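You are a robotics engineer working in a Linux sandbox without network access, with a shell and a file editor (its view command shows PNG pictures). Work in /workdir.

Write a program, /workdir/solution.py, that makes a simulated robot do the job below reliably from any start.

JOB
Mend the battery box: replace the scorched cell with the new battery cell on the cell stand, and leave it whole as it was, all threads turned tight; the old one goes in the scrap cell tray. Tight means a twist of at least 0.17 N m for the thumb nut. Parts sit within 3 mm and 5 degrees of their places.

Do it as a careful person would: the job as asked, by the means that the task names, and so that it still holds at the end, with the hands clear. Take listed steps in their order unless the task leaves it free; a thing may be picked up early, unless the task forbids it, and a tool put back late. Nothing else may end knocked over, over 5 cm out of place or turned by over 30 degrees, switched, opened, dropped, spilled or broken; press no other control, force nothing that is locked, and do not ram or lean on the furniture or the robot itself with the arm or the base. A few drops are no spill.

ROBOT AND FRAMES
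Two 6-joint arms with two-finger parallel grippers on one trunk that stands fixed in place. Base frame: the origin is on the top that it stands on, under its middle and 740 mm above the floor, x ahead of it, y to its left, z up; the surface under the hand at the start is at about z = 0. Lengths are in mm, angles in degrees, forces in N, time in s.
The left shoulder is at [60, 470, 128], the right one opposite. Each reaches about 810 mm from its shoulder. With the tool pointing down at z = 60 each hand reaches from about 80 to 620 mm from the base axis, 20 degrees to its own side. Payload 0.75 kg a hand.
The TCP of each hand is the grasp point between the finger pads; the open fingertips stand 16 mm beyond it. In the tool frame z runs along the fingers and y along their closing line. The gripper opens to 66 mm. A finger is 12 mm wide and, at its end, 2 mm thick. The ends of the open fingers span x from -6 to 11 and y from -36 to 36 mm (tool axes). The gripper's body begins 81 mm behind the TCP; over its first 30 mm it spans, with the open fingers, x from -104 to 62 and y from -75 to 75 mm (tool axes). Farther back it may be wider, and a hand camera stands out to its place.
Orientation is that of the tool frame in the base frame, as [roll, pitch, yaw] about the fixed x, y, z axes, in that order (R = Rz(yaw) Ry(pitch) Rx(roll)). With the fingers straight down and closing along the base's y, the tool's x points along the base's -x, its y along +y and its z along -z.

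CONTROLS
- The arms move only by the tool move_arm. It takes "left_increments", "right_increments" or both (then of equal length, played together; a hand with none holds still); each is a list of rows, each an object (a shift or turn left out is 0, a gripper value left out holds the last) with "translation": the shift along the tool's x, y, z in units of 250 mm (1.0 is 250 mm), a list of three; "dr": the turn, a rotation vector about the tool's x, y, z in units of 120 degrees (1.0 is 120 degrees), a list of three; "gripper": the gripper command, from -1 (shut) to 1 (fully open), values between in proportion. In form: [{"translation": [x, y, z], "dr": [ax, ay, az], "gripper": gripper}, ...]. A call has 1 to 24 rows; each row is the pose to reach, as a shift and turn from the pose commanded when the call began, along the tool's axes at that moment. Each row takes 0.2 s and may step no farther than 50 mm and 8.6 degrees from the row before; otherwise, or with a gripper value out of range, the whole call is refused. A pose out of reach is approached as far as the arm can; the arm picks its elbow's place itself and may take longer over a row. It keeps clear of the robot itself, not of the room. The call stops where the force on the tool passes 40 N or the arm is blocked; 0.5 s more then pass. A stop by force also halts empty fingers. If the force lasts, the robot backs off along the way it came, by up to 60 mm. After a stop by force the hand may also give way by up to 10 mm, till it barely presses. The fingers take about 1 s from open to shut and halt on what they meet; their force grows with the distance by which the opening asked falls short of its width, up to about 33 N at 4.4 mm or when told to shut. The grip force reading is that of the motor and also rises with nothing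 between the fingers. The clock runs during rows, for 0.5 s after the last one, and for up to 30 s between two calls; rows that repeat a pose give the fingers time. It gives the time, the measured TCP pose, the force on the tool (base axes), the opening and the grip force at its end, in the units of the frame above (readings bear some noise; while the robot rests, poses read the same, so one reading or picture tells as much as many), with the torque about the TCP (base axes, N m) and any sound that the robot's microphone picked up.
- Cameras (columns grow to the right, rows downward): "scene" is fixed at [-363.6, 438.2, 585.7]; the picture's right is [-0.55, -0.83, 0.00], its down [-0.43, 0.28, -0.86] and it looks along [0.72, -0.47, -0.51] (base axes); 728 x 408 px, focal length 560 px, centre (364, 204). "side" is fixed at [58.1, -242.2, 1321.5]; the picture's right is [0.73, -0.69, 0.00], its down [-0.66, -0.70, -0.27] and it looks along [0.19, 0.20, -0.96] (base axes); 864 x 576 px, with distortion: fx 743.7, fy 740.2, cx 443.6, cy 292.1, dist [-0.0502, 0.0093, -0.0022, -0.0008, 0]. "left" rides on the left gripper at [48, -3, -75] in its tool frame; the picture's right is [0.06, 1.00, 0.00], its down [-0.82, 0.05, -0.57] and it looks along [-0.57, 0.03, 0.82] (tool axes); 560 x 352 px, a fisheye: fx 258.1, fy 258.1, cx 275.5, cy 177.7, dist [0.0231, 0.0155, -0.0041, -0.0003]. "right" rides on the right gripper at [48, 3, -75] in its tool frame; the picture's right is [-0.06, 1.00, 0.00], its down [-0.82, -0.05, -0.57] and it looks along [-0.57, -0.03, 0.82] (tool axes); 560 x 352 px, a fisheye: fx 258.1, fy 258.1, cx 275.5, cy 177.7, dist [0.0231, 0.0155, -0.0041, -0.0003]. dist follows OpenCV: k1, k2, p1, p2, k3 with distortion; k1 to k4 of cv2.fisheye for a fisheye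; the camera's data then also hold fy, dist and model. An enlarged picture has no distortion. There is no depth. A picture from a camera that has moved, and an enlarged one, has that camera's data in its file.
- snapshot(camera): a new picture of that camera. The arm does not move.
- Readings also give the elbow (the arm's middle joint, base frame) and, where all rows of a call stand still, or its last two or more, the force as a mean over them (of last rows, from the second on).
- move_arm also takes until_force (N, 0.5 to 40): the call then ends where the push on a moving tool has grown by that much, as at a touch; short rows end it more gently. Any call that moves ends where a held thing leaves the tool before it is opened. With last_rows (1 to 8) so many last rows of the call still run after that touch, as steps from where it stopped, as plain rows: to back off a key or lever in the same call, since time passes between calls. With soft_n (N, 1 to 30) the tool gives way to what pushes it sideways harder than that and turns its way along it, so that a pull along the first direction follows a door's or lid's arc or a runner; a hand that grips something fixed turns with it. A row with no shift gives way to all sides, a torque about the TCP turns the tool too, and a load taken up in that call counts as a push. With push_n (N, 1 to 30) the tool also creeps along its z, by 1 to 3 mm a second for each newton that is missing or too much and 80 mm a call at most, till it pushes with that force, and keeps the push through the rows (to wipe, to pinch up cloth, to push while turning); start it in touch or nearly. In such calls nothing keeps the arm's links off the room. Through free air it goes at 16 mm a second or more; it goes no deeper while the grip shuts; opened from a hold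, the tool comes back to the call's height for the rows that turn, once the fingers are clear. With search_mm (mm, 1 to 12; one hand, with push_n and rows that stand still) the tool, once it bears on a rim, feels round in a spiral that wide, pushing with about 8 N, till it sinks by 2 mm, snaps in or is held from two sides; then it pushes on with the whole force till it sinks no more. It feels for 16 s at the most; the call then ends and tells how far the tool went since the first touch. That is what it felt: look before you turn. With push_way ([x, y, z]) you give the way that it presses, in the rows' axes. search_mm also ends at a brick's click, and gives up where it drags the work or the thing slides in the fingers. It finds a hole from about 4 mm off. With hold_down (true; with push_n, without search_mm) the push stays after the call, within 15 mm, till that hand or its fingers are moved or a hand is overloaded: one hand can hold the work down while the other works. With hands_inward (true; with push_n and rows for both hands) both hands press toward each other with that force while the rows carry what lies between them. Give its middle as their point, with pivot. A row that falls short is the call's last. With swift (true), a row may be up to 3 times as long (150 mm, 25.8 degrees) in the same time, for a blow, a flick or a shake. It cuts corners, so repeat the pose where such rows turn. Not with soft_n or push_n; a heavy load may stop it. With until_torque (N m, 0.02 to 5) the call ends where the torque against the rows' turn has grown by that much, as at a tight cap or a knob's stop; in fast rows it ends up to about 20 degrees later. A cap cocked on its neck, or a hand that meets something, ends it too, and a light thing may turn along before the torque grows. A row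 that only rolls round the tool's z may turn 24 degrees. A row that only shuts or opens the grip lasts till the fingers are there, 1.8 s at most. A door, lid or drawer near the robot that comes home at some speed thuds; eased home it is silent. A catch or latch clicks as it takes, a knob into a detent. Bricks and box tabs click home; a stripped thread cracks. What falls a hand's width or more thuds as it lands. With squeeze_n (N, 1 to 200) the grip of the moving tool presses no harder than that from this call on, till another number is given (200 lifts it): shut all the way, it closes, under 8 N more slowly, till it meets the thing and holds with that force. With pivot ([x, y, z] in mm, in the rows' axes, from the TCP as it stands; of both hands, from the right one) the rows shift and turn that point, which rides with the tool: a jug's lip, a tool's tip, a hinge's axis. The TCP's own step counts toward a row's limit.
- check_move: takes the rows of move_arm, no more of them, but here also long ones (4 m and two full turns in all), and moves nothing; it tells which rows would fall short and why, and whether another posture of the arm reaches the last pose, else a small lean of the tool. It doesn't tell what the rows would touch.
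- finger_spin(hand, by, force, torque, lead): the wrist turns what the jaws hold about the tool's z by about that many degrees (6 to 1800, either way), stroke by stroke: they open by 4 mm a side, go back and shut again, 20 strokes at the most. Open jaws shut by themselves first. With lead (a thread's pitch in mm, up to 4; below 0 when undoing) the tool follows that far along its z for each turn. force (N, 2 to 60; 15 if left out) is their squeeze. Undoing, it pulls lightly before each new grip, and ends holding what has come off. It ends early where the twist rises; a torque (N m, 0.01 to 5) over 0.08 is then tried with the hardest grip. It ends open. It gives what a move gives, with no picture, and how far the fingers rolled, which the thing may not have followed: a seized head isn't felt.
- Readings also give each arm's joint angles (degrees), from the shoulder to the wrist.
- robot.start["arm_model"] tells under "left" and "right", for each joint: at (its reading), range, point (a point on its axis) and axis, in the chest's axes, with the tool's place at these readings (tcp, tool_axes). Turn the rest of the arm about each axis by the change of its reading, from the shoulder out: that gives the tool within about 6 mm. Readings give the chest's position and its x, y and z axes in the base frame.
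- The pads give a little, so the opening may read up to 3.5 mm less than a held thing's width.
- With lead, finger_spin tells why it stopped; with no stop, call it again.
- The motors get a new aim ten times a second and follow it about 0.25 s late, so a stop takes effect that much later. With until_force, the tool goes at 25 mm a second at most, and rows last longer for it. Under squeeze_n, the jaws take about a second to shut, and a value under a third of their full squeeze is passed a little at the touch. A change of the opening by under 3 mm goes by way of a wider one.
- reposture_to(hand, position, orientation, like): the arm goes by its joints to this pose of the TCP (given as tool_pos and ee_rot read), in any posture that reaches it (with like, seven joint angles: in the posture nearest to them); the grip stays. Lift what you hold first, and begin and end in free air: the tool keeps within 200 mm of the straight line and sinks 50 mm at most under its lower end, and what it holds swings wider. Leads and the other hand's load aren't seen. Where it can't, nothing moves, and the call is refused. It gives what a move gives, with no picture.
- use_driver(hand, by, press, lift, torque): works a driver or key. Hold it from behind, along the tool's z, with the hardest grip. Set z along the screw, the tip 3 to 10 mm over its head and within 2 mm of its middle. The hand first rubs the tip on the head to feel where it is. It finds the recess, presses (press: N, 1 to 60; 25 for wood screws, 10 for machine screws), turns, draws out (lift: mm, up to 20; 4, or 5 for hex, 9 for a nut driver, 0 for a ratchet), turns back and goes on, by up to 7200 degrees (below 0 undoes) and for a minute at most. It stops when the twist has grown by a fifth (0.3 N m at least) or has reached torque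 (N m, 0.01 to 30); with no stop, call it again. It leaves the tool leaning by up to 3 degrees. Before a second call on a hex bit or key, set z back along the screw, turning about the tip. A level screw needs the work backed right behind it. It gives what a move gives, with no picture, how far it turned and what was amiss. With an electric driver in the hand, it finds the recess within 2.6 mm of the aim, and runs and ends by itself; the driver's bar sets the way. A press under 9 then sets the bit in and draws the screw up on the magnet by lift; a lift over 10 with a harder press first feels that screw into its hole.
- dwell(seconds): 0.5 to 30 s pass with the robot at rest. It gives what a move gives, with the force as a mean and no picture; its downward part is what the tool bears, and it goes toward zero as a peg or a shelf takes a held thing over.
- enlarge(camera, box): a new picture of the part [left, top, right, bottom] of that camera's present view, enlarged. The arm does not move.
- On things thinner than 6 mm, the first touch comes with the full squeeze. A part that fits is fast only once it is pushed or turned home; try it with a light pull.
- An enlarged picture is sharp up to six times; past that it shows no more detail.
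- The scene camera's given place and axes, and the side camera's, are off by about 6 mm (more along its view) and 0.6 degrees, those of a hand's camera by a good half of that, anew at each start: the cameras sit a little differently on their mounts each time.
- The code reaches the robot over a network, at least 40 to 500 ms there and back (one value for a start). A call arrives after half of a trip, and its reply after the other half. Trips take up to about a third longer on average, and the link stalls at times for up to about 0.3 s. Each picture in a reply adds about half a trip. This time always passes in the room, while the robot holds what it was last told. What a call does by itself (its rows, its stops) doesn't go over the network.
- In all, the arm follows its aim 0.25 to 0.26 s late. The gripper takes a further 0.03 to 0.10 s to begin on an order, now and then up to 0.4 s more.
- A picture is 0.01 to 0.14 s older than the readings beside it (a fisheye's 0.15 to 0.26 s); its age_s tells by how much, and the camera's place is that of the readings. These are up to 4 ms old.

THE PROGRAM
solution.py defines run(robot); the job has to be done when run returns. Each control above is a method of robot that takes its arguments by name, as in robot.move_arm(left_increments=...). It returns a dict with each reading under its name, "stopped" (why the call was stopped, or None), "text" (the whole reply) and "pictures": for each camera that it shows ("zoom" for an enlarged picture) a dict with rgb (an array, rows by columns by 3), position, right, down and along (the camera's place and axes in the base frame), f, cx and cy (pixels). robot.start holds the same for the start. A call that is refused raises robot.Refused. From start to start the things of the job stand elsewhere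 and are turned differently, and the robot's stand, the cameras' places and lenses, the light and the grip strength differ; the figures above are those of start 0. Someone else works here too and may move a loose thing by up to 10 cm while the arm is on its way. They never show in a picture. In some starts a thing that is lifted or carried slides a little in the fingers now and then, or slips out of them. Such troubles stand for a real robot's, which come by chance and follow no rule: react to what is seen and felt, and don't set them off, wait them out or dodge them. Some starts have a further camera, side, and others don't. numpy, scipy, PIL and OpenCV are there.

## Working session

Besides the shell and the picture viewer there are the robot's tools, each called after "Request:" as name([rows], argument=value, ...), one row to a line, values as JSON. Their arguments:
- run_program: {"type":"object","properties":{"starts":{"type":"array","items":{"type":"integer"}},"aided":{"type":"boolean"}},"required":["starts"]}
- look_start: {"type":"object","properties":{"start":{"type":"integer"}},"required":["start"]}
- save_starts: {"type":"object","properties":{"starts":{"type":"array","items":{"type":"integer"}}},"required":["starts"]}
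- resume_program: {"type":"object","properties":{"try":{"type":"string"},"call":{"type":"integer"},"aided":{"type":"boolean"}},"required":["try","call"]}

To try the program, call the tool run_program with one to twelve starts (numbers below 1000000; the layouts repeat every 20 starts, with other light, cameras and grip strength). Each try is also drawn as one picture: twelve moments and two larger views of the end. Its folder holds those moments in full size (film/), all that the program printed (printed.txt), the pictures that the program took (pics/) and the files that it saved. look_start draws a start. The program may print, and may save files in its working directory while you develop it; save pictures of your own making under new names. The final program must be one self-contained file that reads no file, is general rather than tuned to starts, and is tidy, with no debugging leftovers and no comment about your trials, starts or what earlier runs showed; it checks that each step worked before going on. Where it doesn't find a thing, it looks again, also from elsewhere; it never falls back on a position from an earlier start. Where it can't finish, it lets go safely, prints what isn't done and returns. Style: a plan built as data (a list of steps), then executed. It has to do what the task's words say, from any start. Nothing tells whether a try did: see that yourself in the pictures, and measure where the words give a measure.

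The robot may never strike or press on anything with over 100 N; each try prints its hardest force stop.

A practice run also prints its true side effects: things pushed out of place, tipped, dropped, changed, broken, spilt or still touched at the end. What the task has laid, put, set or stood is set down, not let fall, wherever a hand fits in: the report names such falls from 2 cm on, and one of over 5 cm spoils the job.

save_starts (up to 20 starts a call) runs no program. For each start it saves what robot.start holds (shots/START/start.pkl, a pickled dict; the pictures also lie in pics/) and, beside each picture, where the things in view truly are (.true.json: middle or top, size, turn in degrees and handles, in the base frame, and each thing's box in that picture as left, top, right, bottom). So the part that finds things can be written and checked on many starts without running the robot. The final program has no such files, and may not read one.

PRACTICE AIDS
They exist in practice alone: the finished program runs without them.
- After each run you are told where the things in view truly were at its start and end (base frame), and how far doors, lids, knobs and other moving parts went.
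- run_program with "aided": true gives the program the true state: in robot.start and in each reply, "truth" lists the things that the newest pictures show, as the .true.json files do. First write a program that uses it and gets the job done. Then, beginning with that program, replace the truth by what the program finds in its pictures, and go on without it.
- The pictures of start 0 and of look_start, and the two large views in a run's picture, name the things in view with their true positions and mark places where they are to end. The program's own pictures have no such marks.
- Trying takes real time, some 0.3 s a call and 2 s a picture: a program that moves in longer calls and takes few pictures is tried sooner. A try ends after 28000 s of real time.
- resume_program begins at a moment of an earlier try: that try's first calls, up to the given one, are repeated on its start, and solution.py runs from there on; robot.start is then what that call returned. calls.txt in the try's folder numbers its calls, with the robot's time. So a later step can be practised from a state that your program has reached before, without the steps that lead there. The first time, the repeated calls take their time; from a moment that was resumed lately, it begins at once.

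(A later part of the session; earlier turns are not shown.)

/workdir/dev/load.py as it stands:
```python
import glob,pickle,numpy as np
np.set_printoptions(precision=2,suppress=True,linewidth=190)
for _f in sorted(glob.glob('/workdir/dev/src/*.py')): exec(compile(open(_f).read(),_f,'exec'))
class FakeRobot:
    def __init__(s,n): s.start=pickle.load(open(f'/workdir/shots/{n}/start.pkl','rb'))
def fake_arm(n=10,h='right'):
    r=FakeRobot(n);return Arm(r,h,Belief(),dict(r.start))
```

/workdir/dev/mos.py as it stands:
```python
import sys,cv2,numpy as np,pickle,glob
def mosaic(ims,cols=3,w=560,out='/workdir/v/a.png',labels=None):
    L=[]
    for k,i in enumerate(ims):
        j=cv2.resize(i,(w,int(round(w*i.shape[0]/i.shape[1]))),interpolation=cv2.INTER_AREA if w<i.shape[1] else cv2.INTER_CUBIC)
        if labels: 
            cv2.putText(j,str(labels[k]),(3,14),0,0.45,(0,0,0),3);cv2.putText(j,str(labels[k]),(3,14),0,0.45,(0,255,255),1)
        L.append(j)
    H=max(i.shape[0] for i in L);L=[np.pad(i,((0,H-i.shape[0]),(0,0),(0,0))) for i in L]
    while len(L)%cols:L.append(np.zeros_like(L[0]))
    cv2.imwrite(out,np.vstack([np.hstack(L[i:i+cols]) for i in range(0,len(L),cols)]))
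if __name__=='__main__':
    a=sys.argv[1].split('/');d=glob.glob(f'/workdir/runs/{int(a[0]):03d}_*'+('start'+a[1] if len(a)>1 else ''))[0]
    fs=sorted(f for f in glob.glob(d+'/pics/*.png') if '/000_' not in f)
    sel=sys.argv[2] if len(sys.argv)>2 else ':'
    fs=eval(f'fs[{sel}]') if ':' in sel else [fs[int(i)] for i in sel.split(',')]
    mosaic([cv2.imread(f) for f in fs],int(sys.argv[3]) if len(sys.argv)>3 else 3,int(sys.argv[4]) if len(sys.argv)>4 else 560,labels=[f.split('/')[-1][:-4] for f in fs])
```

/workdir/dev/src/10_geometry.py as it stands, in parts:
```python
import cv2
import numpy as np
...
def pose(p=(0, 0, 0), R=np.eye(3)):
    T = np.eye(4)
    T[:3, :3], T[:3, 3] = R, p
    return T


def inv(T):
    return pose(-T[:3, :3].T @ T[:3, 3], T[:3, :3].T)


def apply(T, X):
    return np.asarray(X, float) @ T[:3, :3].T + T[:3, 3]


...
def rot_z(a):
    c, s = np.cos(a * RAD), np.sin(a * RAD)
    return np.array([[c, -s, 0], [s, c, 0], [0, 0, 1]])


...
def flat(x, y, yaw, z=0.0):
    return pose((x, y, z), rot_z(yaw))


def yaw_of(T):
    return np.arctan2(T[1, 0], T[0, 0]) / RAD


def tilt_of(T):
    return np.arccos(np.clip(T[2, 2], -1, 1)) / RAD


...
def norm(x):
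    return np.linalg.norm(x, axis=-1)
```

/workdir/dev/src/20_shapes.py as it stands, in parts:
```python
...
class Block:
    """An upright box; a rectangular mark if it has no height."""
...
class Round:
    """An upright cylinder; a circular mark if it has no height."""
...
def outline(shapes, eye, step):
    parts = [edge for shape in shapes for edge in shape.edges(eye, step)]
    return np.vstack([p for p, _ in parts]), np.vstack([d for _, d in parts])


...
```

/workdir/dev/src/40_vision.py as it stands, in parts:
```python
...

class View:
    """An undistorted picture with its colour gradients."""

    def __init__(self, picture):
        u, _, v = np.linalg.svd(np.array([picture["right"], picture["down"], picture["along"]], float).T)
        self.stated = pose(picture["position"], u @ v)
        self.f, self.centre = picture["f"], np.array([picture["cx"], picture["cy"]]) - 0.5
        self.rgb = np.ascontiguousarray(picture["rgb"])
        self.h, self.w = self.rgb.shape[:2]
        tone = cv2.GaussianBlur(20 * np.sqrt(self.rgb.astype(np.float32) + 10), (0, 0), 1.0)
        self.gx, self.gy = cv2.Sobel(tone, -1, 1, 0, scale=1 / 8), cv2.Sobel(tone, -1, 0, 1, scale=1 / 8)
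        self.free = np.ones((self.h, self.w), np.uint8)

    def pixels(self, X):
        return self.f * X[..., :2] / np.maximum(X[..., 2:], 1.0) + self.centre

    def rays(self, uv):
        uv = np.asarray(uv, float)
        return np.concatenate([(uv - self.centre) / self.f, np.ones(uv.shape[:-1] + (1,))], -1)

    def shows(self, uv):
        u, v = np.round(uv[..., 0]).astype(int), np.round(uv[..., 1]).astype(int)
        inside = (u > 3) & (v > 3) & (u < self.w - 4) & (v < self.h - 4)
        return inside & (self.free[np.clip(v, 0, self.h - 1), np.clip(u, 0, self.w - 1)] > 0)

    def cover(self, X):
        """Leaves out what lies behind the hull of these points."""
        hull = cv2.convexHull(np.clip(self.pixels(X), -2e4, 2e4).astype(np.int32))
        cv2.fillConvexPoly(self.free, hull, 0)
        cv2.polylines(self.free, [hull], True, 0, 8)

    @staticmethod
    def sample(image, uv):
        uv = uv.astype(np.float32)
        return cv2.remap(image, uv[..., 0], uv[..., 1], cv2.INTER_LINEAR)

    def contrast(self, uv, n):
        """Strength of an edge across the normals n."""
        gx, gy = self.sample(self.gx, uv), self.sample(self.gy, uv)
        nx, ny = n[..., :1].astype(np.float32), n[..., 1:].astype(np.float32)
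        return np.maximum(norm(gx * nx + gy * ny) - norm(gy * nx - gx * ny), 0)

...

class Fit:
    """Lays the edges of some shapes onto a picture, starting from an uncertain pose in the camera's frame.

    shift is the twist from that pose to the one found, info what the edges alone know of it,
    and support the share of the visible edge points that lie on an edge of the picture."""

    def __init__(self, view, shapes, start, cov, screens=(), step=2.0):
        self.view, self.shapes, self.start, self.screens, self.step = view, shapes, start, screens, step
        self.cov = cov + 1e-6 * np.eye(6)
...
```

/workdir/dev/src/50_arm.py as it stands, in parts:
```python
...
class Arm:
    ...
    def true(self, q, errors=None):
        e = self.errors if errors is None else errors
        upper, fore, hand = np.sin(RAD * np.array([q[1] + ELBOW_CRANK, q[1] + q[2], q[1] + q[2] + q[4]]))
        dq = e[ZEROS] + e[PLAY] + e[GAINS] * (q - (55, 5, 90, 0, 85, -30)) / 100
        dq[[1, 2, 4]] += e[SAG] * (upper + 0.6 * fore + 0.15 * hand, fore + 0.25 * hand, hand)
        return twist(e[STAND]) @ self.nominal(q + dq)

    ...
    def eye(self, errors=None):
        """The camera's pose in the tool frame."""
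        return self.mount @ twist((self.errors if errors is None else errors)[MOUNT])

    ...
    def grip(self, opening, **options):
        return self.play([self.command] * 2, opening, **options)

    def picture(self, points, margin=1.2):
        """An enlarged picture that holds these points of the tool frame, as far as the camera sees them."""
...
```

View /workdir/v/a.png

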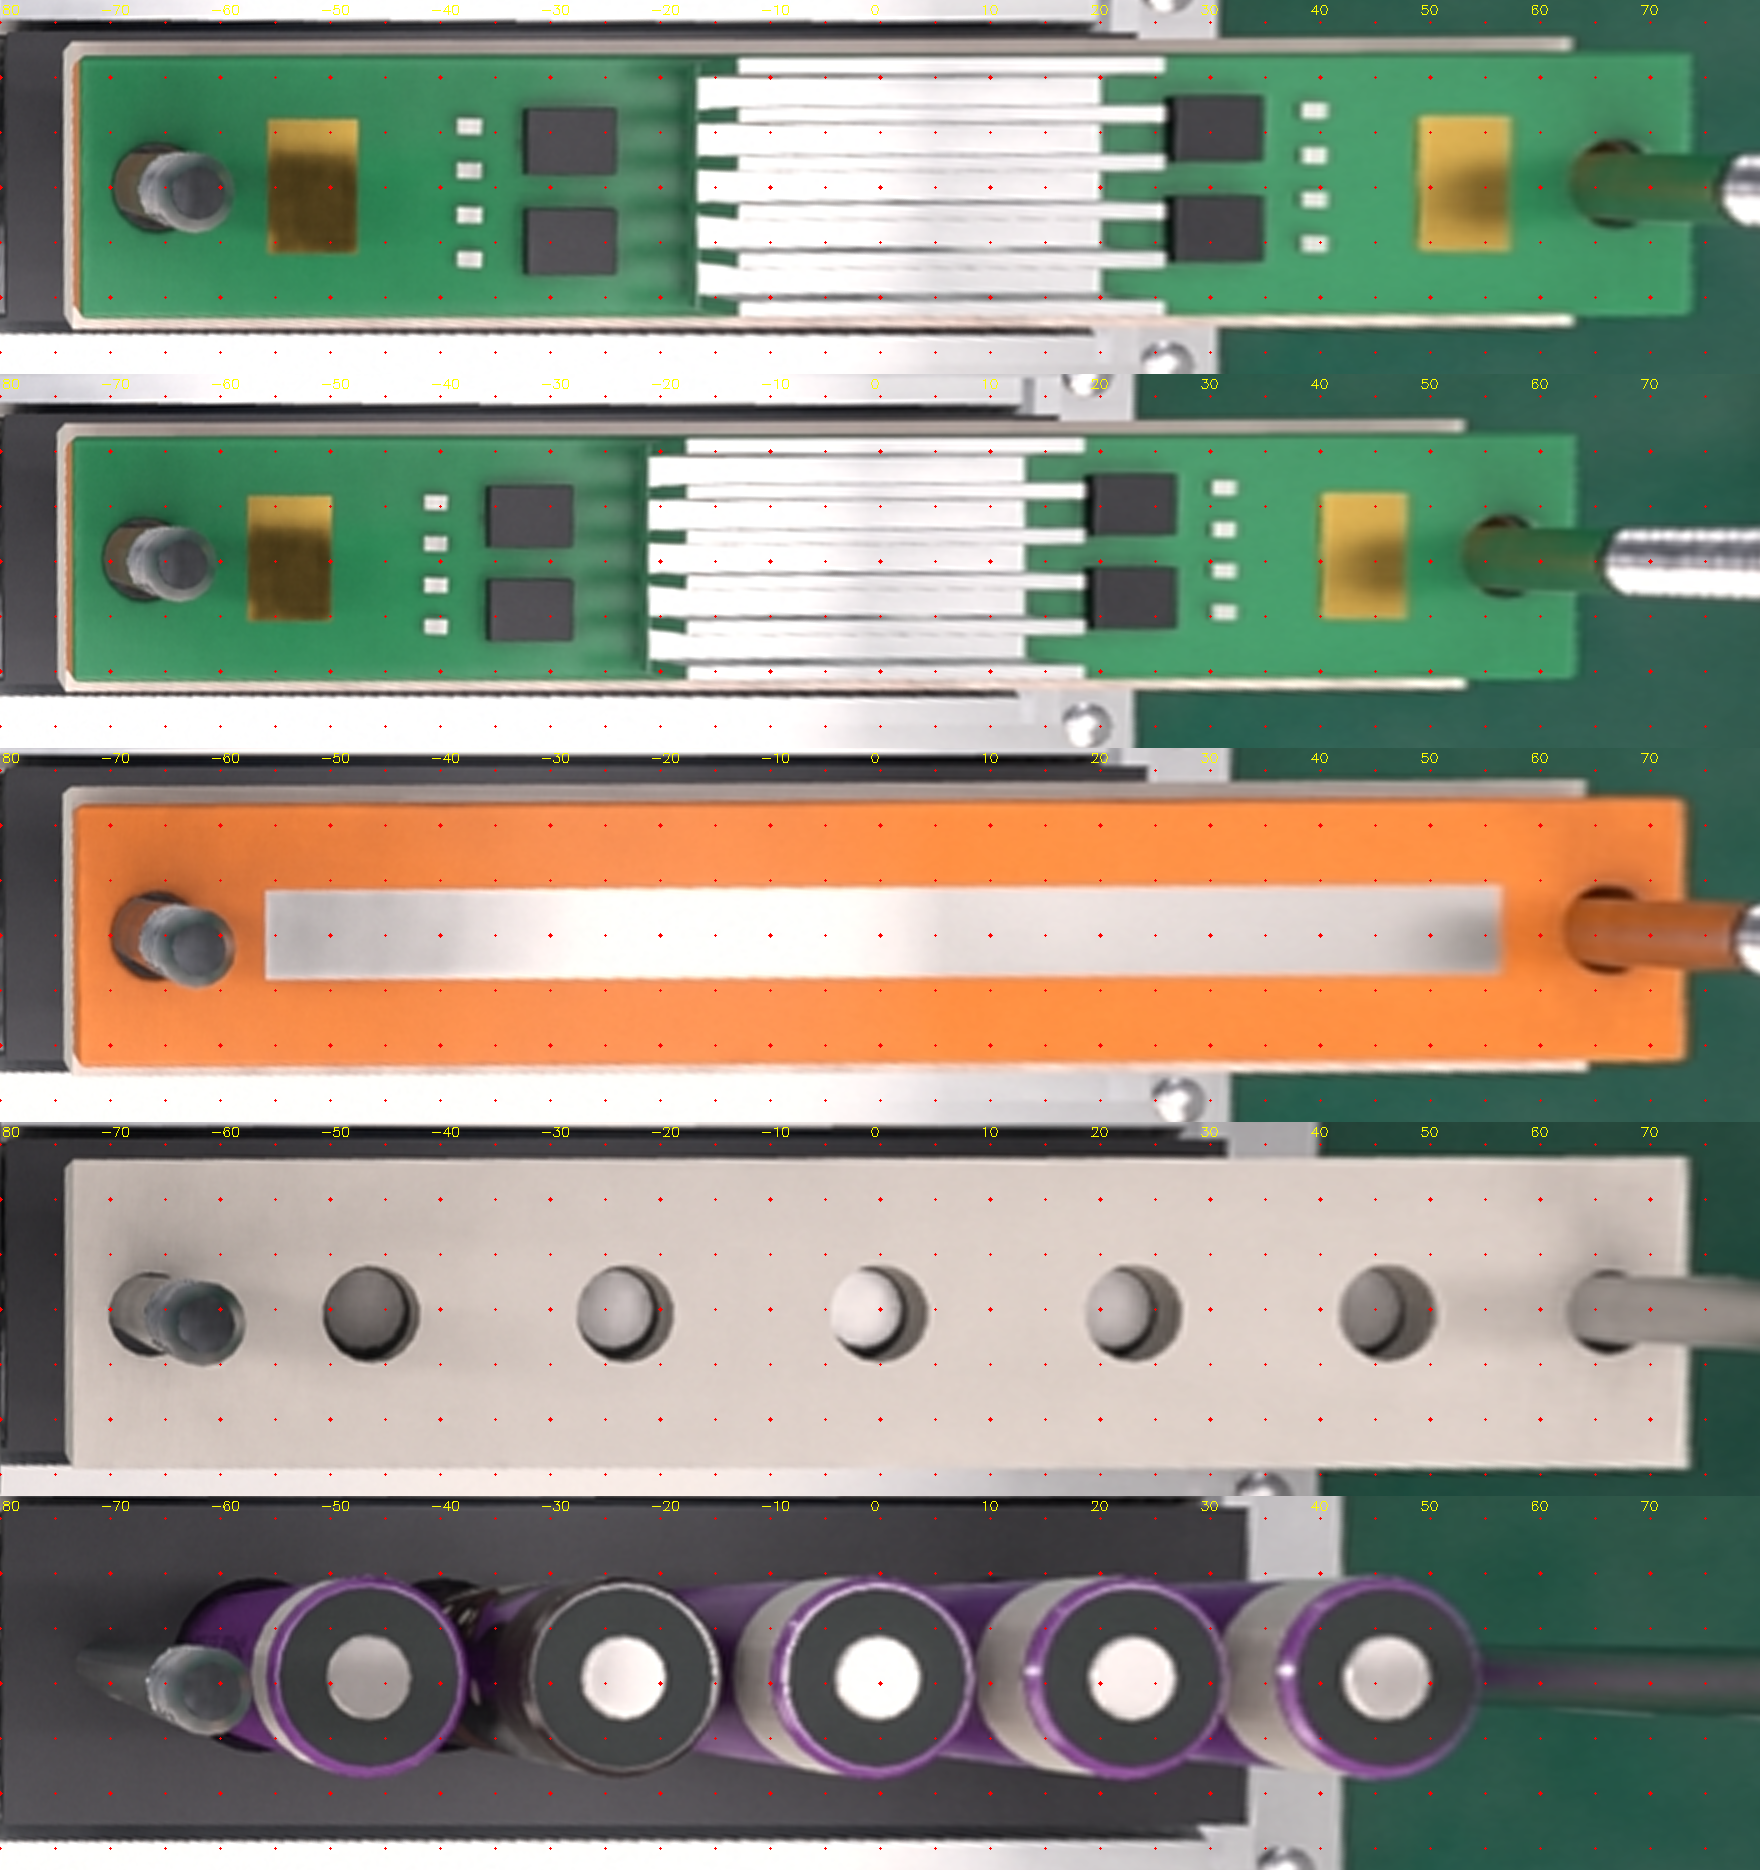

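```bash
cd /workdir
python3 - <<'EOF'
import sys,pickle,json,glob
sys.path.insert(0,'dev')
from mos import mosaic
S=[pickle.load(open(f'shots/{n}/start.pkl','rb')) for n in range(20)]
mosaic([s['pictures']['scene']['rgb'][:,:,::-1].copy() for s in S],4,480,labels=[f"{n} {'side' in s['pictures']}" for n,s in enumerate(S)])
for n,s in enumerate(S):
    T={}
    for f in glob.glob(f'shots/{n}/**/*.true.json',recursive=True):
        j=json.load(open(f));j=j if isinstance(j,list) else j.get('things',j)
        for t in j:T[t['name']]=t
    g=lambda k:(T[k].get('centre') or T[k].get('top'))[:2]+[T[k]['yaw']] if k in T else None
    print(n,g('battery hood')[:2],g('battery cell') and g('battery cell')[:2],g('battery box leaflet'),g('scrap cell tray'),[int(x) for x in s['left_tool_pos']+s['right_tool_pos']])
EOF
```

```text
0 [310.0, -40.0] [142.0, -82.0] [546.0, -71.0, -71.0] [290.0, 290.0, -90.0] [267, 111, 290, 314, -158, 242]
1 [260.0, -40.0] [180.0, -132.0] [496.0, 84.0, -86.0] [240.0, 290.0, -90.0] [340, 93, 241, 325, -135, 276]
2 [310.0, 10.0] [178.0, -207.0] [499.0, -125.0, -84.0] [290.0, 340.0, -90.0] [316, 158, 242, 344, -70, 240]
3 [210.0, -40.0] [268.0, -173.0] [447.0, 42.0, -73.0] [190.0, 290.0, -90.0] [320, 148, 242, 324, -139, 242]
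4 [160.0, -90.0] [227.0, -236.0] [382.0, -170.0, -91.0] [140.0, 240.0, -90.0] [396, 470, 300, 337, -320, 307]
5 [210.0, -90.0] [115.0, -69.0] [417.0, -230.0, -110.0] [190.0, 240.0, -90.0] [287, 19, 240, 332, -252, 243]
6 [210.0, -90.0] [219.0, -232.0] [502.0, 18.0, -96.0] [190.0, 240.0, -90.0] [287, 21, 240, 277, -219, 314]
7 [160.0, -90.0] [53.0, -131.0] [360.0, -179.0, -74.0] [140.0, 240.0, -90.0] [395, 469, 265, 300, -352, 272]
8 [110.0, -40.0] [233.0, -103.0] [373.0, -171.0, -92.0] [90.0, 290.0, -90.0] [341, 86, 241, 395, -468, 233]
9 [210.0, -90.0] [335.0, -53.0] [506.0, -58.0, -96.0] [190.0, 240.0, -90.0] [395, 472, 269, 321, -267, 276]
10 [210.0, -40.0] [155.0, -224.0] [477.0, -81.0, -92.0] [190.0, 290.0, -90.0] [337, 103, 241, 323, -140, 242]
11 [210.0, -90.0] [78.0, -137.0] [395.0, -146.0, -85.0] [190.0, 240.0, -90.0] [348, 55, 240, 296, -295, 306]
12 [310.0, -90.0] [339.0, -268.0] [541.0, -213.0, -72.0] [290.0, 240.0, -90.0] [277, 78, 270, 299, -186, 242]
13 [210.0, -90.0] [88.0, -163.0] [448.0, -5.0, -103.0] [190.0, 240.0, -90.0] [348, 54, 240, 332, -311, 288]
14 [160.0, -40.0] [289.0, -27.0] [449.0, -86.0, -90.0] [140.0, 290.0, -90.0] [339, 97, 241, 304, -180, 294]
15 [310.0, -40.0] [133.0, -38.0] [548.0, -35.0, -74.0] [290.0, 290.0, -90.0] [320, 150, 242, 325, -134, 242]
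16 [210.0, -90.0] [57.0, -166.0] [430.0, -155.0, -107.0] [190.0, 240.0, -90.0] [287, 19, 240, 319, -269, 243]
17 [210.0, -90.0] [55.0, -125.0] [409.0, -169.0, -103.0] [190.0, 240.0, -90.0] [287, 19, 241, 332, -252, 243]
18 [210.0, 10.0] [180.0, -148.0] [501.0, 65.0, -85.0] [309.0, 50.0, -94.0] [333, 118, 241, 319, -150, 266]
19 [310.0, -90.0] [180.0, -323.0] [590.0, 22.0, -82.0] [290.0, 240.0, -90.0] [342, 84, 241, 340, -241, 243]
```

View /workdir/v/a.png

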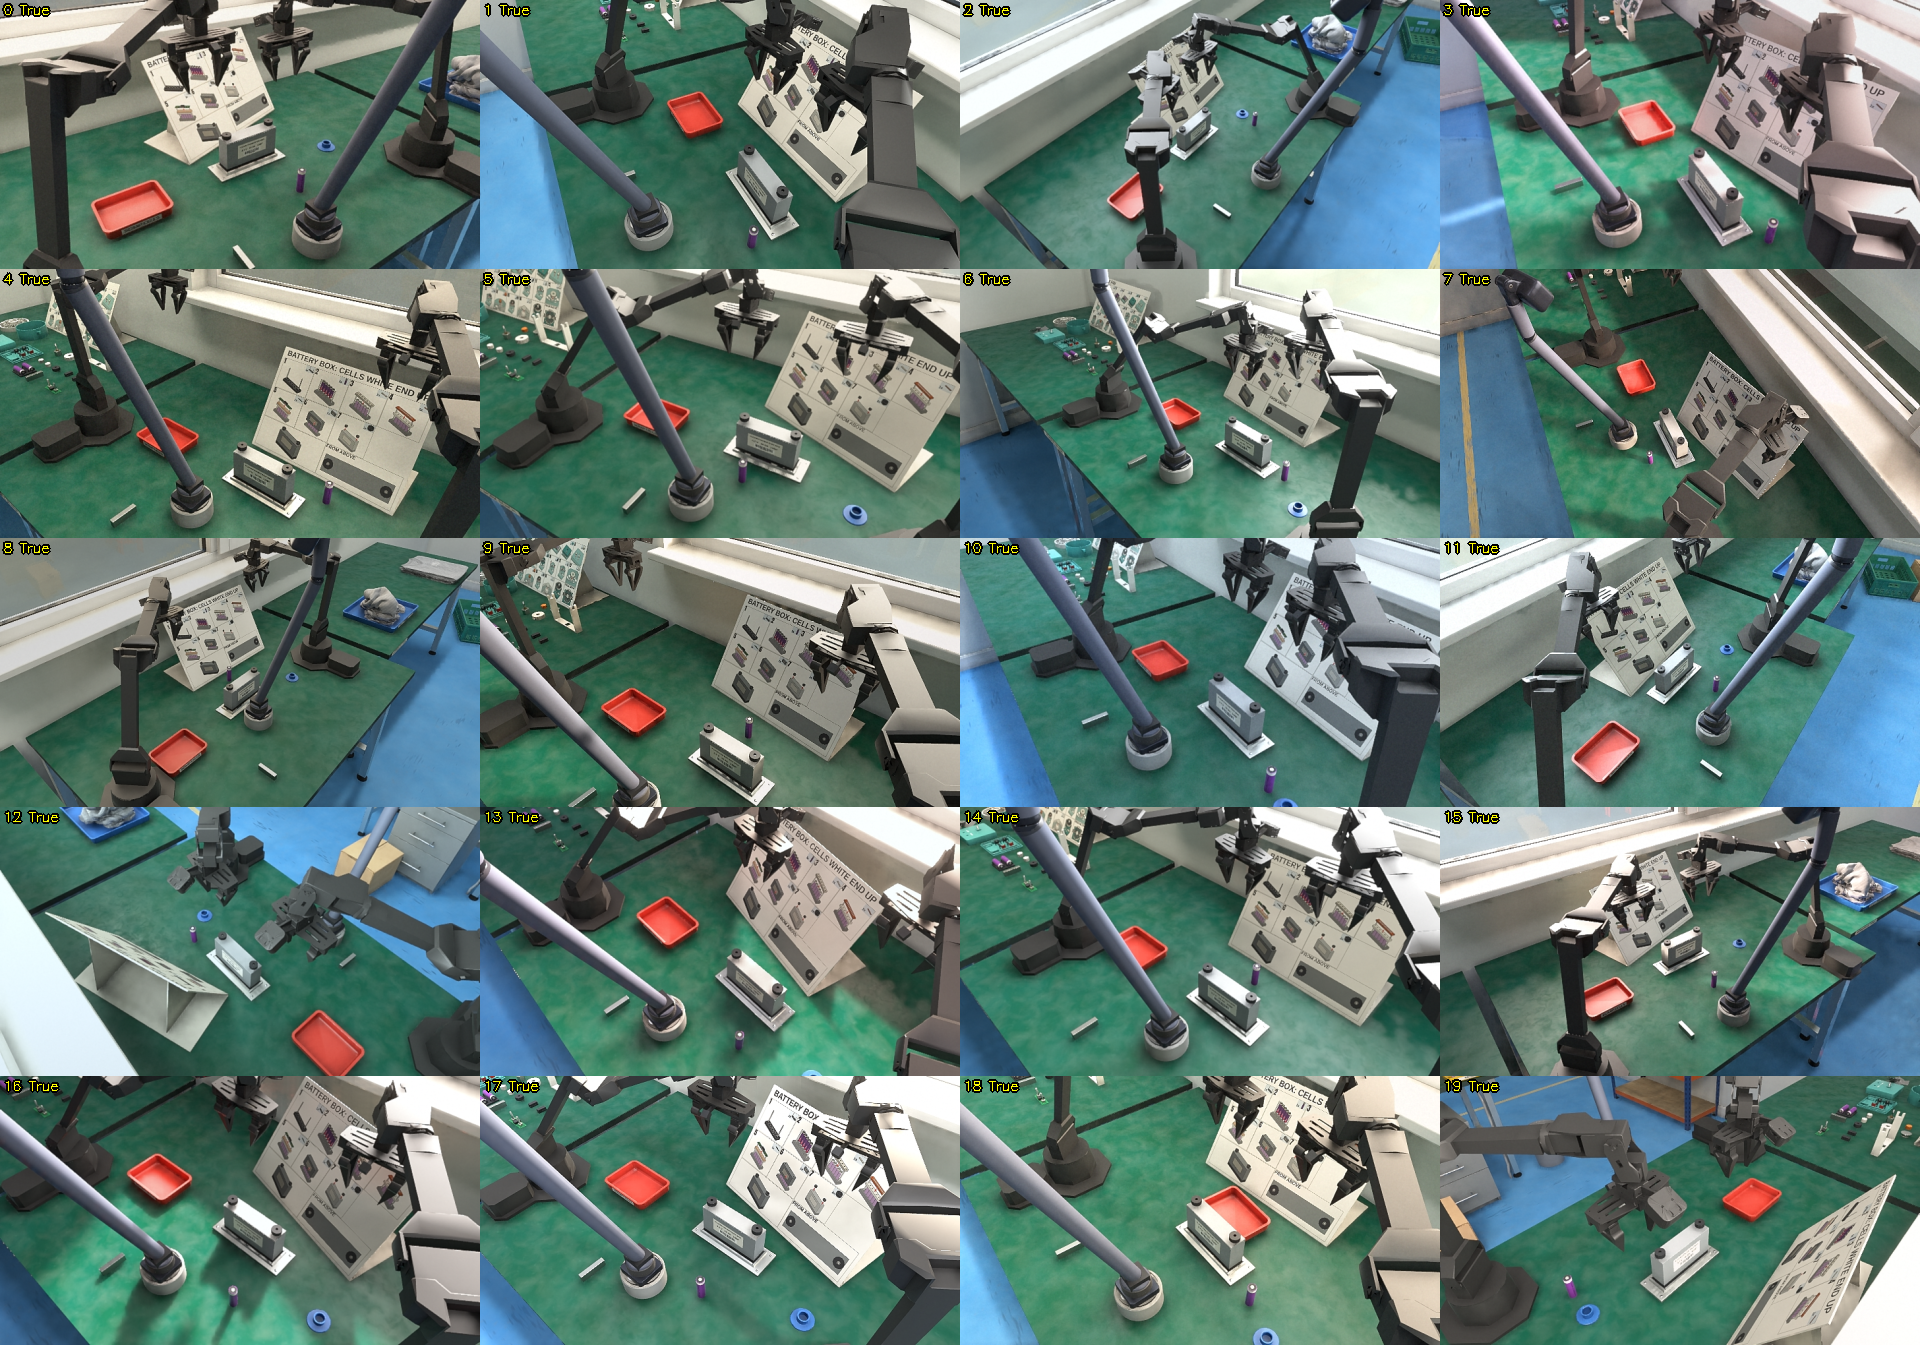

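```bash
cd /workdir/dev && python3 - <<'EOF'
s=open('src/40_vision.py').read()
a=s.index('class View');b=s.index('    def shows(')
s=s[:a]+'''class View:
    """A picture with its lens, its colour gradients and its colour classes."""

    def __init__(self, picture):
        u, _, v = np.linalg.svd(np.array([picture["right"], picture["down"], picture["along"]], float).T)
        self.T = pose(picture["position"], u @ v)
        self.f, self.centre = picture["f"], np.array([picture["cx"], picture["cy"]]) - 0.5
        self.focal = np.array([self.f, picture.get("fy") or self.f])
        self.dist = list(picture.get("dist", ()))
        self.rgb = np.ascontiguousarray(picture["rgb"])
        self.h, self.w = self.rgb.shape[:2]
        self.free = np.ones((self.h, self.w), np.uint8)

    @cached_property
    def gradients(self):
        tone = cv2.GaussianBlur(20 * np.sqrt(self.rgb.astype(np.float32) + 10), (0, 0), 1.0)
        return cv2.Sobel(tone, -1, 1, 0, scale=1 / 8), cv2.Sobel(tone, -1, 0, 1, scale=1 / 8)

    def pixels(self, X):
        p = np.clip(X[..., :2] / np.maximum(X[..., 2:], 1.0), -20, 20)
        if self.dist:
            r = norm(p)[..., None] + 1e-9
            if len(self.dist) == 4:
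                p = p / r * np.arctan(r) * np.polyval([*self.dist[::-1], 1], np.arctan(r) ** 2)
            else:
                p = p * np.polyval([self.dist[1], self.dist[0], 1], np.minimum(r, 1) ** 2)
        return self.focal * p + self.centre

'''+s[b:]
s=s.replace("gx, gy = self.sample(self.gx, uv), self.sample(self.gy, uv)","gx, gy = (self.sample(g, uv) for g in self.gradients)")
open('src/40_vision.py','w').write(s)
s=open('src/50_arm.py').read().replace('.stated','.T');open('src/50_arm.py','w').write(s)
s=open('src/10_geometry.py').read().replace('import cv2','from functools import cached_property\n\nimport cv2',1);open('src/10_geometry.py','w').write(s)
EOF
cat >> load.py <<'EOF'
import json
def truth_of(n):
    T={}
    for f in glob.glob(f'/workdir/shots/{n}/**/*.true.json',recursive=True):
        j=json.load(open(f));j=j if isinstance(j,list) else j.get('things',j)
        for t in j:
            if 'centre' in t:T[t['name']]=t
    return T
EOF
cat > t17.py <<'EOF'
from load import *
R={}
for n in range(20):
    s=FakeRobot(n).start;T=truth_of(n)
    for cam in('scene','side','left','right'):
        v=View(s['pictures'][cam]);L=np.log(cv2.GaussianBlur(v.rgb.astype(np.float32),(0,0),1)+8)
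        F=np.dstack([L[...,1]-L[...,0],L[...,1]-L[...,2],np.exp(L.max(2))-8])
        def add(k,P):
            uv=v.pixels(apply(inv(v.T),P));uv=uv[v.shows(uv)].round().astype(int)
            if len(uv):R.setdefault(k,[]).append(F[uv[:,1],uv[:,0]])
        if cam in('scene','side'):
            c=np.array(T['battery hood']['centre'])
            add('hood',[c,c+[0,0,38]]);add('nut',[c+[0,66,50],c+[0,-66,50]]);add('cell',[T['battery cell']['centre']]);add('tray',[T['scrap cell tray']['centre']]);add('stand',[T['cell stand']['centre']])
            add('table',[[x,y,0] for x in range(50,200,10) for y in range(100,160,10)])
        m=(F[...,0]>.3)&(F[...,1]>0);R.setdefault('tmed',[]).append([np.median(F[m],0)])
        m=(abs(F[...,0])<.3)&(abs(F[...,1])<.3)&(F[...,2]>130)&(F[...,2]<240)
        if m.sum()>500:R.setdefault('wmed',[]).append([np.median(F[m],0)])
for k,v in R.items():print(k,np.percentile(np.vstack(v),[0,3,15,50,85,97,100],axis=0).T,sep='\n')
EOF
python3 t17.py
```

```text
Traceback (most recent call last):
  File "/workdir/dev/t17.py", line 13, in <module>
    add('hood',[c,c+[0,0,38]]);add('nut',[c+[0,66,50],c+[0,-66,50]]);add('cell',[T['battery cell']['centre']]);add('tray',[T['scrap cell tray']['centre']]);add('stand',[T['cell stand']['centre']])
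                                                                                                                           ~^^^^^^^^^^^^^^^^^^^
KeyError: 'scrap cell tray'
```

```bash
cd /workdir/dev && sed -i "s/if 'centre' in t:T\[t\['name'\]\]=t/t.setdefault('centre',t.get('top'));T[t['name']]=t/" load.py && python3 t17.py
```

```text
Traceback (most recent call last):
  File "/workdir/dev/t17.py", line 13, in <module>
    add('hood',[c,c+[0,0,38]]);add('nut',[c+[0,66,50],c+[0,-66,50]]);add('cell',[T['battery cell']['centre']]);add('tray',[T['scrap cell tray']['centre']]);add('stand',[T['cell stand']['centre']])
                                                                                                                                                                         ~^^^^^^^^^^^^^^
KeyError: 'cell stand'
```

```bash
cd /workdir/dev && sed -i "s/\[T\['cell stand'\]\['centre'\]\]/[c+[-60,-240,-58]]/" t17.py && python3 t17.py
```

```text
hood
[[ -0.06  -0.04  -0.02   0.     0.05   0.12   0.2 ]
 [ -0.09  -0.04  -0.     0.03   0.08   0.13   0.14]
 [ 74.4   85.19 116.79 234.18 254.54 254.88 254.94]]
nut
[[ -0.13  -0.09  -0.04   0.01   0.14   0.55   0.74]
 [ -0.05  -0.04  -0.01   0.04   0.11   0.19   0.21]
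 [ 32.1   46.46  78.95 114.15 162.38 218.12 253.19]]
cell
[[ -0.54  -0.52  -0.4   -0.12   0.33   0.6    0.76]
 [ -0.69  -0.66  -0.61  -0.26   0.11   0.21   0.21]
 [ 67.45  69.4   76.86  93.05 123.86 230.47 239.9 ]]
tray
[[ -1.14  -1.11  -0.95  -0.6   -0.35   0.03   0.06]
 [ -0.12  -0.07   0.03   0.09   0.18   0.22   0.22]
 [ 62.87  95.88 210.95 247.38 254.61 254.85 254.91]]
stand
[[ -0.24  -0.1    0.13   0.33   0.72   0.84   0.86]
 [ -0.65  -0.62  -0.55  -0.36  -0.18   0.03   0.06]
 [ 69.22  71.64  79.4  134.44 197.01 237.78 253.73]]
table
[[ -1.35  -0.06   0.1    0.44   0.63   0.84   1.1 ]
 [ -0.2   -0.06   0.09   0.18   0.24   0.29   0.36]
 [ 19.42  45.73  86.87 120.85 155.24 172.8  254.55]]
tmed
[[  0.42   0.43   0.46   0.51   0.61   0.65   0.69]
 [  0.07   0.12   0.15   0.19   0.22   0.25   0.25]
 [ 51.19  87.07 101.69 125.65 151.83 172.24 195.71]]
wmed
[[ -0.1   -0.08  -0.04  -0.     0.03   0.07   0.09]
 [ -0.04  -0.01   0.03   0.06   0.09   0.11   0.14]
 [136.77 149.82 163.03 179.03 196.04 219.15 229.82]]
```

```bash
cd /workdir/dev && cat > src/30_parts.py <<'EOF'
# ---------------------------------------------------------------- the parts
# A part's frame lies under its middle, with y along it. Heights in the box count from the table.

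ROD_Y, ROD_TOP, POCKET_TOP, HOOD_TOP = 66.0, 111.0, 24.0, 101.15
POCKETS = [pose((0, 23.0 * i, 12.0)) for i in range(-2, 3)]
THREAD_TURNS, THREAD_PITCH = 6.0, 1.0


class Kind:
    """How a part looks and is gripped: across x, with the fingertips at the height grip."""

    def __init__(self, shapes, size, colour, spots, width=0.0, grip=0.0):
        self.shapes, self.colour, self.width, self.grip = shapes, colour, width, grip
        self.half, self.height = np.array(size[:2]) / 2, size[2]
        self.round = size[0] == size[1]
        self.spots = np.array(spots, float)      # points that show its colour from any side

    def ring(self, margin):
        """Points on the table round its foot."""
        shape = Round(self.half[0] + margin, 0) if self.round else Block(*self.half + margin, 0)
        return outline([shape], np.zeros(3), 16)[0]

    def bulk(self, margin=0.0, step=12):
        """Points all over its bottom and its top."""
        xs, ys = (np.linspace(-h, h, 2 + int(2 * h / step)) for h in self.half + margin)
        return lattice(xs, ys, (0, self.height))


def lattice(*axes):
    return np.stack(np.meshgrid(*axes, indexing="ij"), -1).reshape(-1, len(axes)).astype(float)


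def rod_holes(r, z):
    return [Round(r, z, y=y) for y in (-ROD_Y, ROD_Y)]


def knob(y=0.0, z=0.0):
    return [Round(12.02, z + 4.25, z + 15.2, y=y), Round(7, z, z + 4.25, y=y), Round(3.15, z + 15.2, y=y)]


NEST = Kind([Block(37.6, 104.4, 0, 8), Block(26.5, 84.5, 8, 17.5)], (75, 209, 18), None, [])
CARRIER = Kind([Block(20, 78, 8, POCKET_TOP)] + [Round(3, POCKET_TOP, ROD_TOP - 0.8, y=y) for y in (-ROD_Y, ROD_Y)],
               (40, 156, ROD_TOP), None, [])
BOX = Kind(NEST.shapes + [Block(20, 78, 8, POCKET_TOP), Block(20, 78, POCKET_TOP, HOOD_TOP)]
           + knob(-ROD_Y, HOOD_TOP) + knob(ROD_Y, HOOD_TOP), (75, 209, 117), "grey",
           np.r_[lattice((-30, 30), (-96, -48, 0, 48, 96), [5]), lattice((-13, 13), (-70, -35, 0, 35, 70), (50, 95))])
HOOD = Kind([Block(20, 78, 0, 77.15)] + rod_holes(4.1, 77.15), (40, 156, 77.15), "grey",
            lattice((-15, 15), (-72, -36, 0, 36, 72), (5, 72)), width=40, grip=60)
BOARD = Kind([Block(12, 73, 0, 1.6), Block(11, 18, 1.6, 10)] + rod_holes(3.8, 1.6)
             + [Block(6, 4, 1.8, y=y) for y in (-52, 52)] + [Block(3, 4, 3.1, x=x, y=y) for x in (-4.5, 4.5) for y in (-29, 29)],
             (24, 146, 10), "not green",
             np.r_[lattice((-7, 7), (-14, 14), [5]), lattice((-4, 4), (-52, -29, 29, 52), [2])], width=22, grip=4.0)
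BAR = Kind([Block(12, 73, 0, 8), Block(4, 56, 8.1)] + rod_holes(3.8, 8), (24, 146, 8), "orange",
           lattice((-8, 8), np.linspace(-68, 68, 7), [8]), width=24, grip=3.2)
SPACER = Kind([Block(14, 73, 0, 12)] + rod_holes(3.8, 12) + [Round(4.25, 12, y=p[1, 3]) for p in POCKETS],
              (28, 146, 12), "grey", lattice((-9, 9), np.linspace(-68, 68, 7), [9]), width=28, grip=3.5)
NUT = Kind(knob(), (24, 24, 15.2), "grey", lattice((-5, 5), (-5, 5), (7, 13)), width=24, grip=3.5)
CELL_BODY = [Round(9, 0, 63.9), Round(3.75, 65)]
NEW_CELL = Kind(CELL_BODY + [Round(7.75, 64.3)], (18, 18, 65), "purple",
                lattice((-3, 3), (-3, 3), (4, 14, 24)), width=18, grip=51)
OLD_CELL = Kind(CELL_BODY, (18, 18, 65), "not green", lattice((-3, 3), (-3, 3), (6, 32, 58)), width=18, grip=51)
TRAY = Kind([Block(55, 75, 0, 30)], (110, 150, 30), "red", lattice((-45, 0, 45), (-65, -22, 22, 65), (8, 26)))


EOF
python3 - <<'EOF'
s=open('src/40_vision.py').read()
s=s.replace('''    def pixels(self, X):''','''    @cached_property
    def colours(self):
        r, g, b = np.log(cv2.GaussianBlur(self.rgb.astype(np.float32), (0, 0), 0.8) + 8).transpose(2, 0, 1)
        gr, gb = g - r, g - b
        green = (gr + 0.5 * gb > 0.27) & (gr > 0.15) & (gb > -0.05)
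        return {"green": green, "not green": ~green, "grey": ~green & (gr > -0.25) & (abs(gb) < 0.3),
                "blue": (gr > 0.1) & (gb < -0.2), "purple": (gr < -0.1) & (gb < -0.22),
                "red": (gr < -0.28) & (gb > -0.15) & (gb < 0.35), "orange": (gr < -0.15) & (gb > 0.35)}

    def probe(self, colour, X):
        """Which of these points of the camera's frame are in view, and which of them show the colour."""
        uv = self.pixels(X)
        seen = self.shows(uv) & (X[..., 2] > 5)
        u, v = (np.round(uv[..., i]).astype(int) * seen for i in (0, 1))
        return seen, seen & self.colours[colour][v, u]

    def pixels(self, X):''',1)
s=s.replace('''class Fit:''','''def search(kind, views, centre, radius, rest=np.eye(4), count=4, step=4.0):
    """The likeliest poses of a part that rests on the green table, by its colour, each with a score up to 1."""
    spots = apply(rest, kind.spots)
    ring = kind.ring(9) if tilt_of(rest) < 1 else outline([Block(*abs(apply(rest, kind.bulk())).max(0)[:2] + 9, 0)], 0, 16)[0]
    n, pad = int(radius / step), int(norm(ring).max() / step) + 2
    line = step * np.arange(-n - pad, n + pad + 1)

    def plan_view(colour, z):
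        points = lattice(centre[0] + line, centre[1] + line, [z]).reshape(len(line), len(line), 3)
        return sum(np.array(view.probe(colour, apply(inv(view.T), points)), np.float32) for view in views)

    def share(layers, points, yaw):
        cells = pad + np.round(points @ rot_z(yaw).T / step).astype(int)
        seen, match = sum(layers[p[2]][:, i:i + 2 * n + 1, j:j + 2 * n + 1] for p, (i, j, _) in zip(points, cells))
        return match / np.maximum(seen, 0.8 * len(points))

    body = {z: plan_view(kind.colour, z) for z in set(spots[:, 2])}
    ground = {0: plan_view("green", 0)}
    ground[0][1] += plan_view("blue", 0)[1] * (kind is NEW_CELL)
    yaws = [0] if kind.round and abs(rest[2, 2]) > 0.9 else np.arange(-90, 90 if abs(rest[2, 2]) > 0.9 else 270, 7.5)
    scores = np.array([share(body, spots, yaw) ** 2 * share(ground, ring, yaw) for yaw in yaws])
    found = []
    for _ in range(count):
        k, i, j = np.unravel_index(scores.argmax(), scores.shape)
        found.append((scores[k, i, j], flat(centre[0] + line[pad + i], centre[1] + line[pad + j], yaws[k]) @ rest))
        scores[:, max(i - 7, 0):i + 8, max(j - 7, 0):j + 8] = 0
    return found


class Fit:''',1)
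open('src/40_vision.py','w').write(s)
EOF
cat > t18.py <<'EOF'
from load import *
import time
from mos import mosaic
ims=[]
for n in range(20):
    s=FakeRobot(n).start;T=truth_of(n);c=np.array(T['battery hood']['centre'])
    for cams in(['scene'],['scene','side']):
        V=[View(s['pictures'][k]) for k in cams];t=time.time()
        R=search(BOX,V,(260,0),340,count=3);o=f'{n} {time.time()-t:.1f}s'
        for sc,P in R:
            f=Fit(V[0],BOX.shapes,inv(V[0].T)@P,np.diag(np.square([9,9,3,.5,.5,6])),step=4);Q=V[0].T@f.T
            o+=f' | {sc:.2f} {np.round(P[:2,3]-c[:2])} {yaw_of(P):.0f} fit {f.support:.2f}'+(f' {np.round(Q[:3,3]-[*c[:2],0])} {yaw_of(Q):.1f}' if P is R[0][1] else '')
        print(o)
    if n in(0,1,7,2):
        v=View(s['pictures']['scene']);im=v.rgb[:,:,::-1].copy()
        for p in lattice(range(-300,51,50),[0],range(0,501,50)):cv2.circle(im,tuple(v.pixels(apply(inv(v.T),p)).round().astype(int)),2,(0,0,255) if p[0] and p[2]%100==0 else(0,255,255),-1)
        ims.append(im)
mosaic(ims,2,728)
EOF
python3 t18.py
```

```text
0 0.1s | 0.68 [14. -4.] 0 fit 0.84 [ 9.  1. -2.] 0.3 | 0.52 [-294.   20.] 45 fit 0.29 | 0.51 [14. 44.] -7 fit 0.85
0 0.1s | 0.67 [10.  8.] 0 fit 0.84 [ 8.  2. -1.] 0.3 | 0.53 [10. 40.] 0 fit 0.85 | 0.51 [ 14. -24.] 0 fit 0.85
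1 0.1s | 0.68 [-8.  8.] 0 fit 0.83 [-9.  7.  0.] -0.5 | 0.58 [ -8. -40.] 0 fit 0.57 | 0.56 [-272.   60.] 7 fit 0.35
1 0.2s | 0.71 [-268. -228.] 0 fit 0.00 [-268. -228.   -0.] 0.0 | 0.64 [-268. -188.] 0 fit 0.00 | 0.63 [-276. -288.] -7 fit 0.00
2 0.1s | 0.63 [  2. -10.] 0 fit 0.69 [ 1. -4. -2.] 0.4 | 0.53 [-310.  -26.] 15 fit 0.32 | 0.52 [-290. -258.] 0 fit 0.26
2 0.2s | 0.50 [  2. -10.] 0 fit 0.69 [ 1. -4. -2.] 0.4 | 0.49 [-314.  -22.] 30 fit 0.30 | 0.49 [ 2. 50.] 7 fit 0.48
3 0.1s | 0.68 [-6. 12.] 0 fit 0.81 [-1. 14. -2.] 0.3 | 0.58 [-214.   60.] 0 fit 0.31 | 0.57 [-246.  316.] 7 fit 0.29
3 0.2s | 0.53 [ 150. -292.] 52 fit 0.28 [ 145. -299.   -1.] 51.6 | 0.51 [-2. 20.] 0 fit 0.81 | 0.48 [-290. -300.] -52 fit 0.00
4 0.1s | 0.68 [ 0. 10.] 0 fit 0.91 [-4.  6.  5.] -0.0 | 0.60 [-156.  118.] -38 fit 0.29 | 0.55 [-132.  154.] -30 fit 0.33
4 0.2s | 0.68 [ 0. 10.] 0 fit 0.91 [-4.  6.  5.] -0.0 | 0.48 [  0. -34.] 0 fit 0.61 | 0.47 [-172. -230.] -52 fit 0.22
5 0.1s | 0.63 [10.  6.] 7 fit 0.87 [4. 2. 6.] -0.0 | 0.55 [-174.  134.] -45 fit 0.27 | 0.55 [ 118. -226.] -23 fit 0.49
5 0.2s | 0.66 [10.  6.] 0 fit 0.87 [4. 2. 6.] -0.1 | 0.51 [ 122. -222.] -23 fit 0.37 | 0.44 [-22.  -6.] 23 fit 0.43
6 0.1s | 0.82 [ 242. -250.] -68 fit 0.26 [ 243. -253.   -0.] -67.5 | 0.79 [ 274. -238.] -68 fit 0.29 | 0.76 [ 306. -226.] -68 fit 0.33
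6 0.1s | 0.70 [ 10. -10.] 0 fit 0.86 [  5. -21.  -4.] -0.6 | 0.53 [ 6. 22.] 0 fit 0.86 | 0.51 [ 10. -42.] 0 fit 0.86
7 0.1s | 0.92 [0. 6.] 0 fit 0.85 [-2.  2. -1.] 0.2 | 0.76 [  0. -26.] 0 fit 0.84 | 0.68 [ 0. 38.] 0 fit 0.85
7 0.2s | 0.74 [ 0. -6.] 0 fit 0.85 [-2.  2.  0.] 0.2 | 0.58 [  0. -50.] 0 fit 0.56 | 0.51 [ 0. 26.] 0 fit 0.85
8 0.1s | 0.68 [286. 296.] 60 fit 0.31 [286. 296.  -0.] 54.1 | 0.64 [-62.  68.] -75 fit 0.41 | 0.63 [214. 344.] 60 fit 0.30
8 0.1s | 0.46 [-90. 100.] -38 fit 0.26 [-88.  96.   1.] -35.9 | 0.44 [-82.  -4.] 38 fit 0.33 | 0.43 [ 2. 12.] 0 fit 0.76
9 0.1s | 0.61 [-182.  338.] -7 fit 0.21 [-180.  342.    0.] -2.1 | 0.60 [-186.  306.] -7 fit 0.30 | 0.60 [ -2. -18.] 0 fit 0.90
9 0.1s | 0.55 [-242.   38.] -30 fit 0.43 [-224.   41.    2.] -26.2 | 0.55 [-2. -2.] 0 fit 0.89 | 0.54 [-290.  -50.] -30 fit 0.00
10 0.1s | 0.68 [-6. -4.] 0 fit 0.80 [-3. -3. -6.] -0.2 | 0.61 [ 190. -300.] -68 fit 0.26 | 0.57 [-214.   44.] -15 fit 0.29
10 0.2s | 0.68 [2. 0.] 0 fit 0.80 [-3. -3. -7.] -0.2 | 0.46 [ 2. 36.] 0 fit 0.48 | 0.45 [206.  76.] -7 fit 0.31
11 0.1s | 0.68 [-10.  -2.] 0 fit 0.76 [-6. -0. -2.] 0.2 | 0.62 [134. 402.] 60 fit 0.33 | 0.57 [-198. -182.] 7 fit 0.34
11 0.1s | 0.49 [-10.  50.] 0 fit 0.50 [-8. 37.  1.] -0.5 | 0.47 [-10.  18.] 0 fit 0.76 | 0.47 [ 10. 106.] -75 fit 0.31
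12 0.1s | 0.68 [14. -2.] 0 fit 0.74 [17.  3. -4.] 0.3 | 0.62 [-274.   94.] -90 fit 0.33 | 0.60 [194.  46.] -75 fit 0.27
12 0.1s | 0.64 [22.  2.] 0 fit 0.74 [17.  4. -3.] 0.3 | 0.54 [22. 50.] 0 fit 0.45 | 0.47 [190.  46.] -75 fit 0.26
13 0.1s | 0.68 [ 6. -6.] 0 fit 0.85 [  8. -12.   3.] 0.1 | 0.57 [-234.  378.] 7 fit 0.24 | 0.55 [  6. -54.] 0 fit 0.60
13 0.1s | 0.59 [ 6. -6.] 0 fit 0.85 [  8. -12.   3.] 0.1 | 0.51 [-234.  378.] 7 fit 0.24 | 0.47 [  2. -54.] 0 fit 0.62
14 0.1s | 0.58 [ 292. -220.] -90 fit 0.38 [ 298. -214.   -0.] -90.0 | 0.57 [ 0. 12.] 7 fit 0.78 | 0.56 [-164.   64.] -30 fit 0.30
14 0.1s | 0.51 [ 8. 12.] 0 fit 0.78 [-5.  6.  8.] 0.6 | 0.49 [-208. -288.] -52 fit 0.00 | 0.48 [-156. -284.] 45 fit 0.00
15 0.1s | 0.63 [-10.  16.] -7 fit 0.76 [-9. 15. -2.] 0.0 | 0.58 [242. 348.] 75 fit 0.19 | 0.56 [-206. -180.] 23 fit 0.22
15 0.1s | 0.55 [-10.  16.] -7 fit 0.76 [-9. 15. -2.] 0.0 | 0.52 [ -2. -16.] 0 fit 0.76 | 0.48 [126. 180.] -7 fit 0.29
16 0.1s | 0.61 [-206.  298.] 0 fit 0.25 [-173.  301.    1.] -0.2 | 0.60 [-206.  334.] 0 fit 0.32 | 0.58 [ 10. -10.] 0 fit 0.80
16 0.1s | 0.55 [10. -2.] 0 fit 0.80 [ 1. -3. -2.] -0.3 | 0.52 [ 10. -46.] 0 fit 0.57 | 0.51 [338. 410.] -52 fit 0.25
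17 0.1s | 0.66 [14. 10.] 0 fit 0.92 [10.  5.  4.] 0.1 | 0.56 [354. 430.] -52 fit 0.40 | 0.55 [ 126. -170.] -15 fit 0.52
17 0.2s | 0.63 [ 2. -2.] 0 fit 0.92 [10.  5.  5.] 0.1 | 0.47 [ 2. 30.] 0 fit 0.92 | 0.46 [  2. -38.] 0 fit 0.55
18 0.1s | 0.68 [18. -2.] 0 fit 0.80 [12. -7.  4.] -0.3 | 0.61 [ 322. -126.] -90 fit 0.36 | 0.57 [-226.  310.] 7 fit 0.35
18 0.1s | 0.55 [10.  2.] 0 fit 0.81 [12. -7.  4.] -0.3 | 0.51 [-190. -330.] -68 fit 0.00 | 0.50 [-226.  310.] 7 fit 0.35
19 0.1s | 0.68 [10.  6.] 0 fit 0.72 [13.  7. -6.] -0.2 | 0.55 [ 22. -46.] 0 fit 0.42 | 0.53 [-226.  -34.] 60 fit 0.18
19 0.1s | 0.71 [6. 2.] 0 fit 0.72 [13.  7. -6.] -0.2 | 0.50 [ 6. 34.] 0 fit 0.72 | 0.50 [  6. -34.] 0 fit 0.72
```

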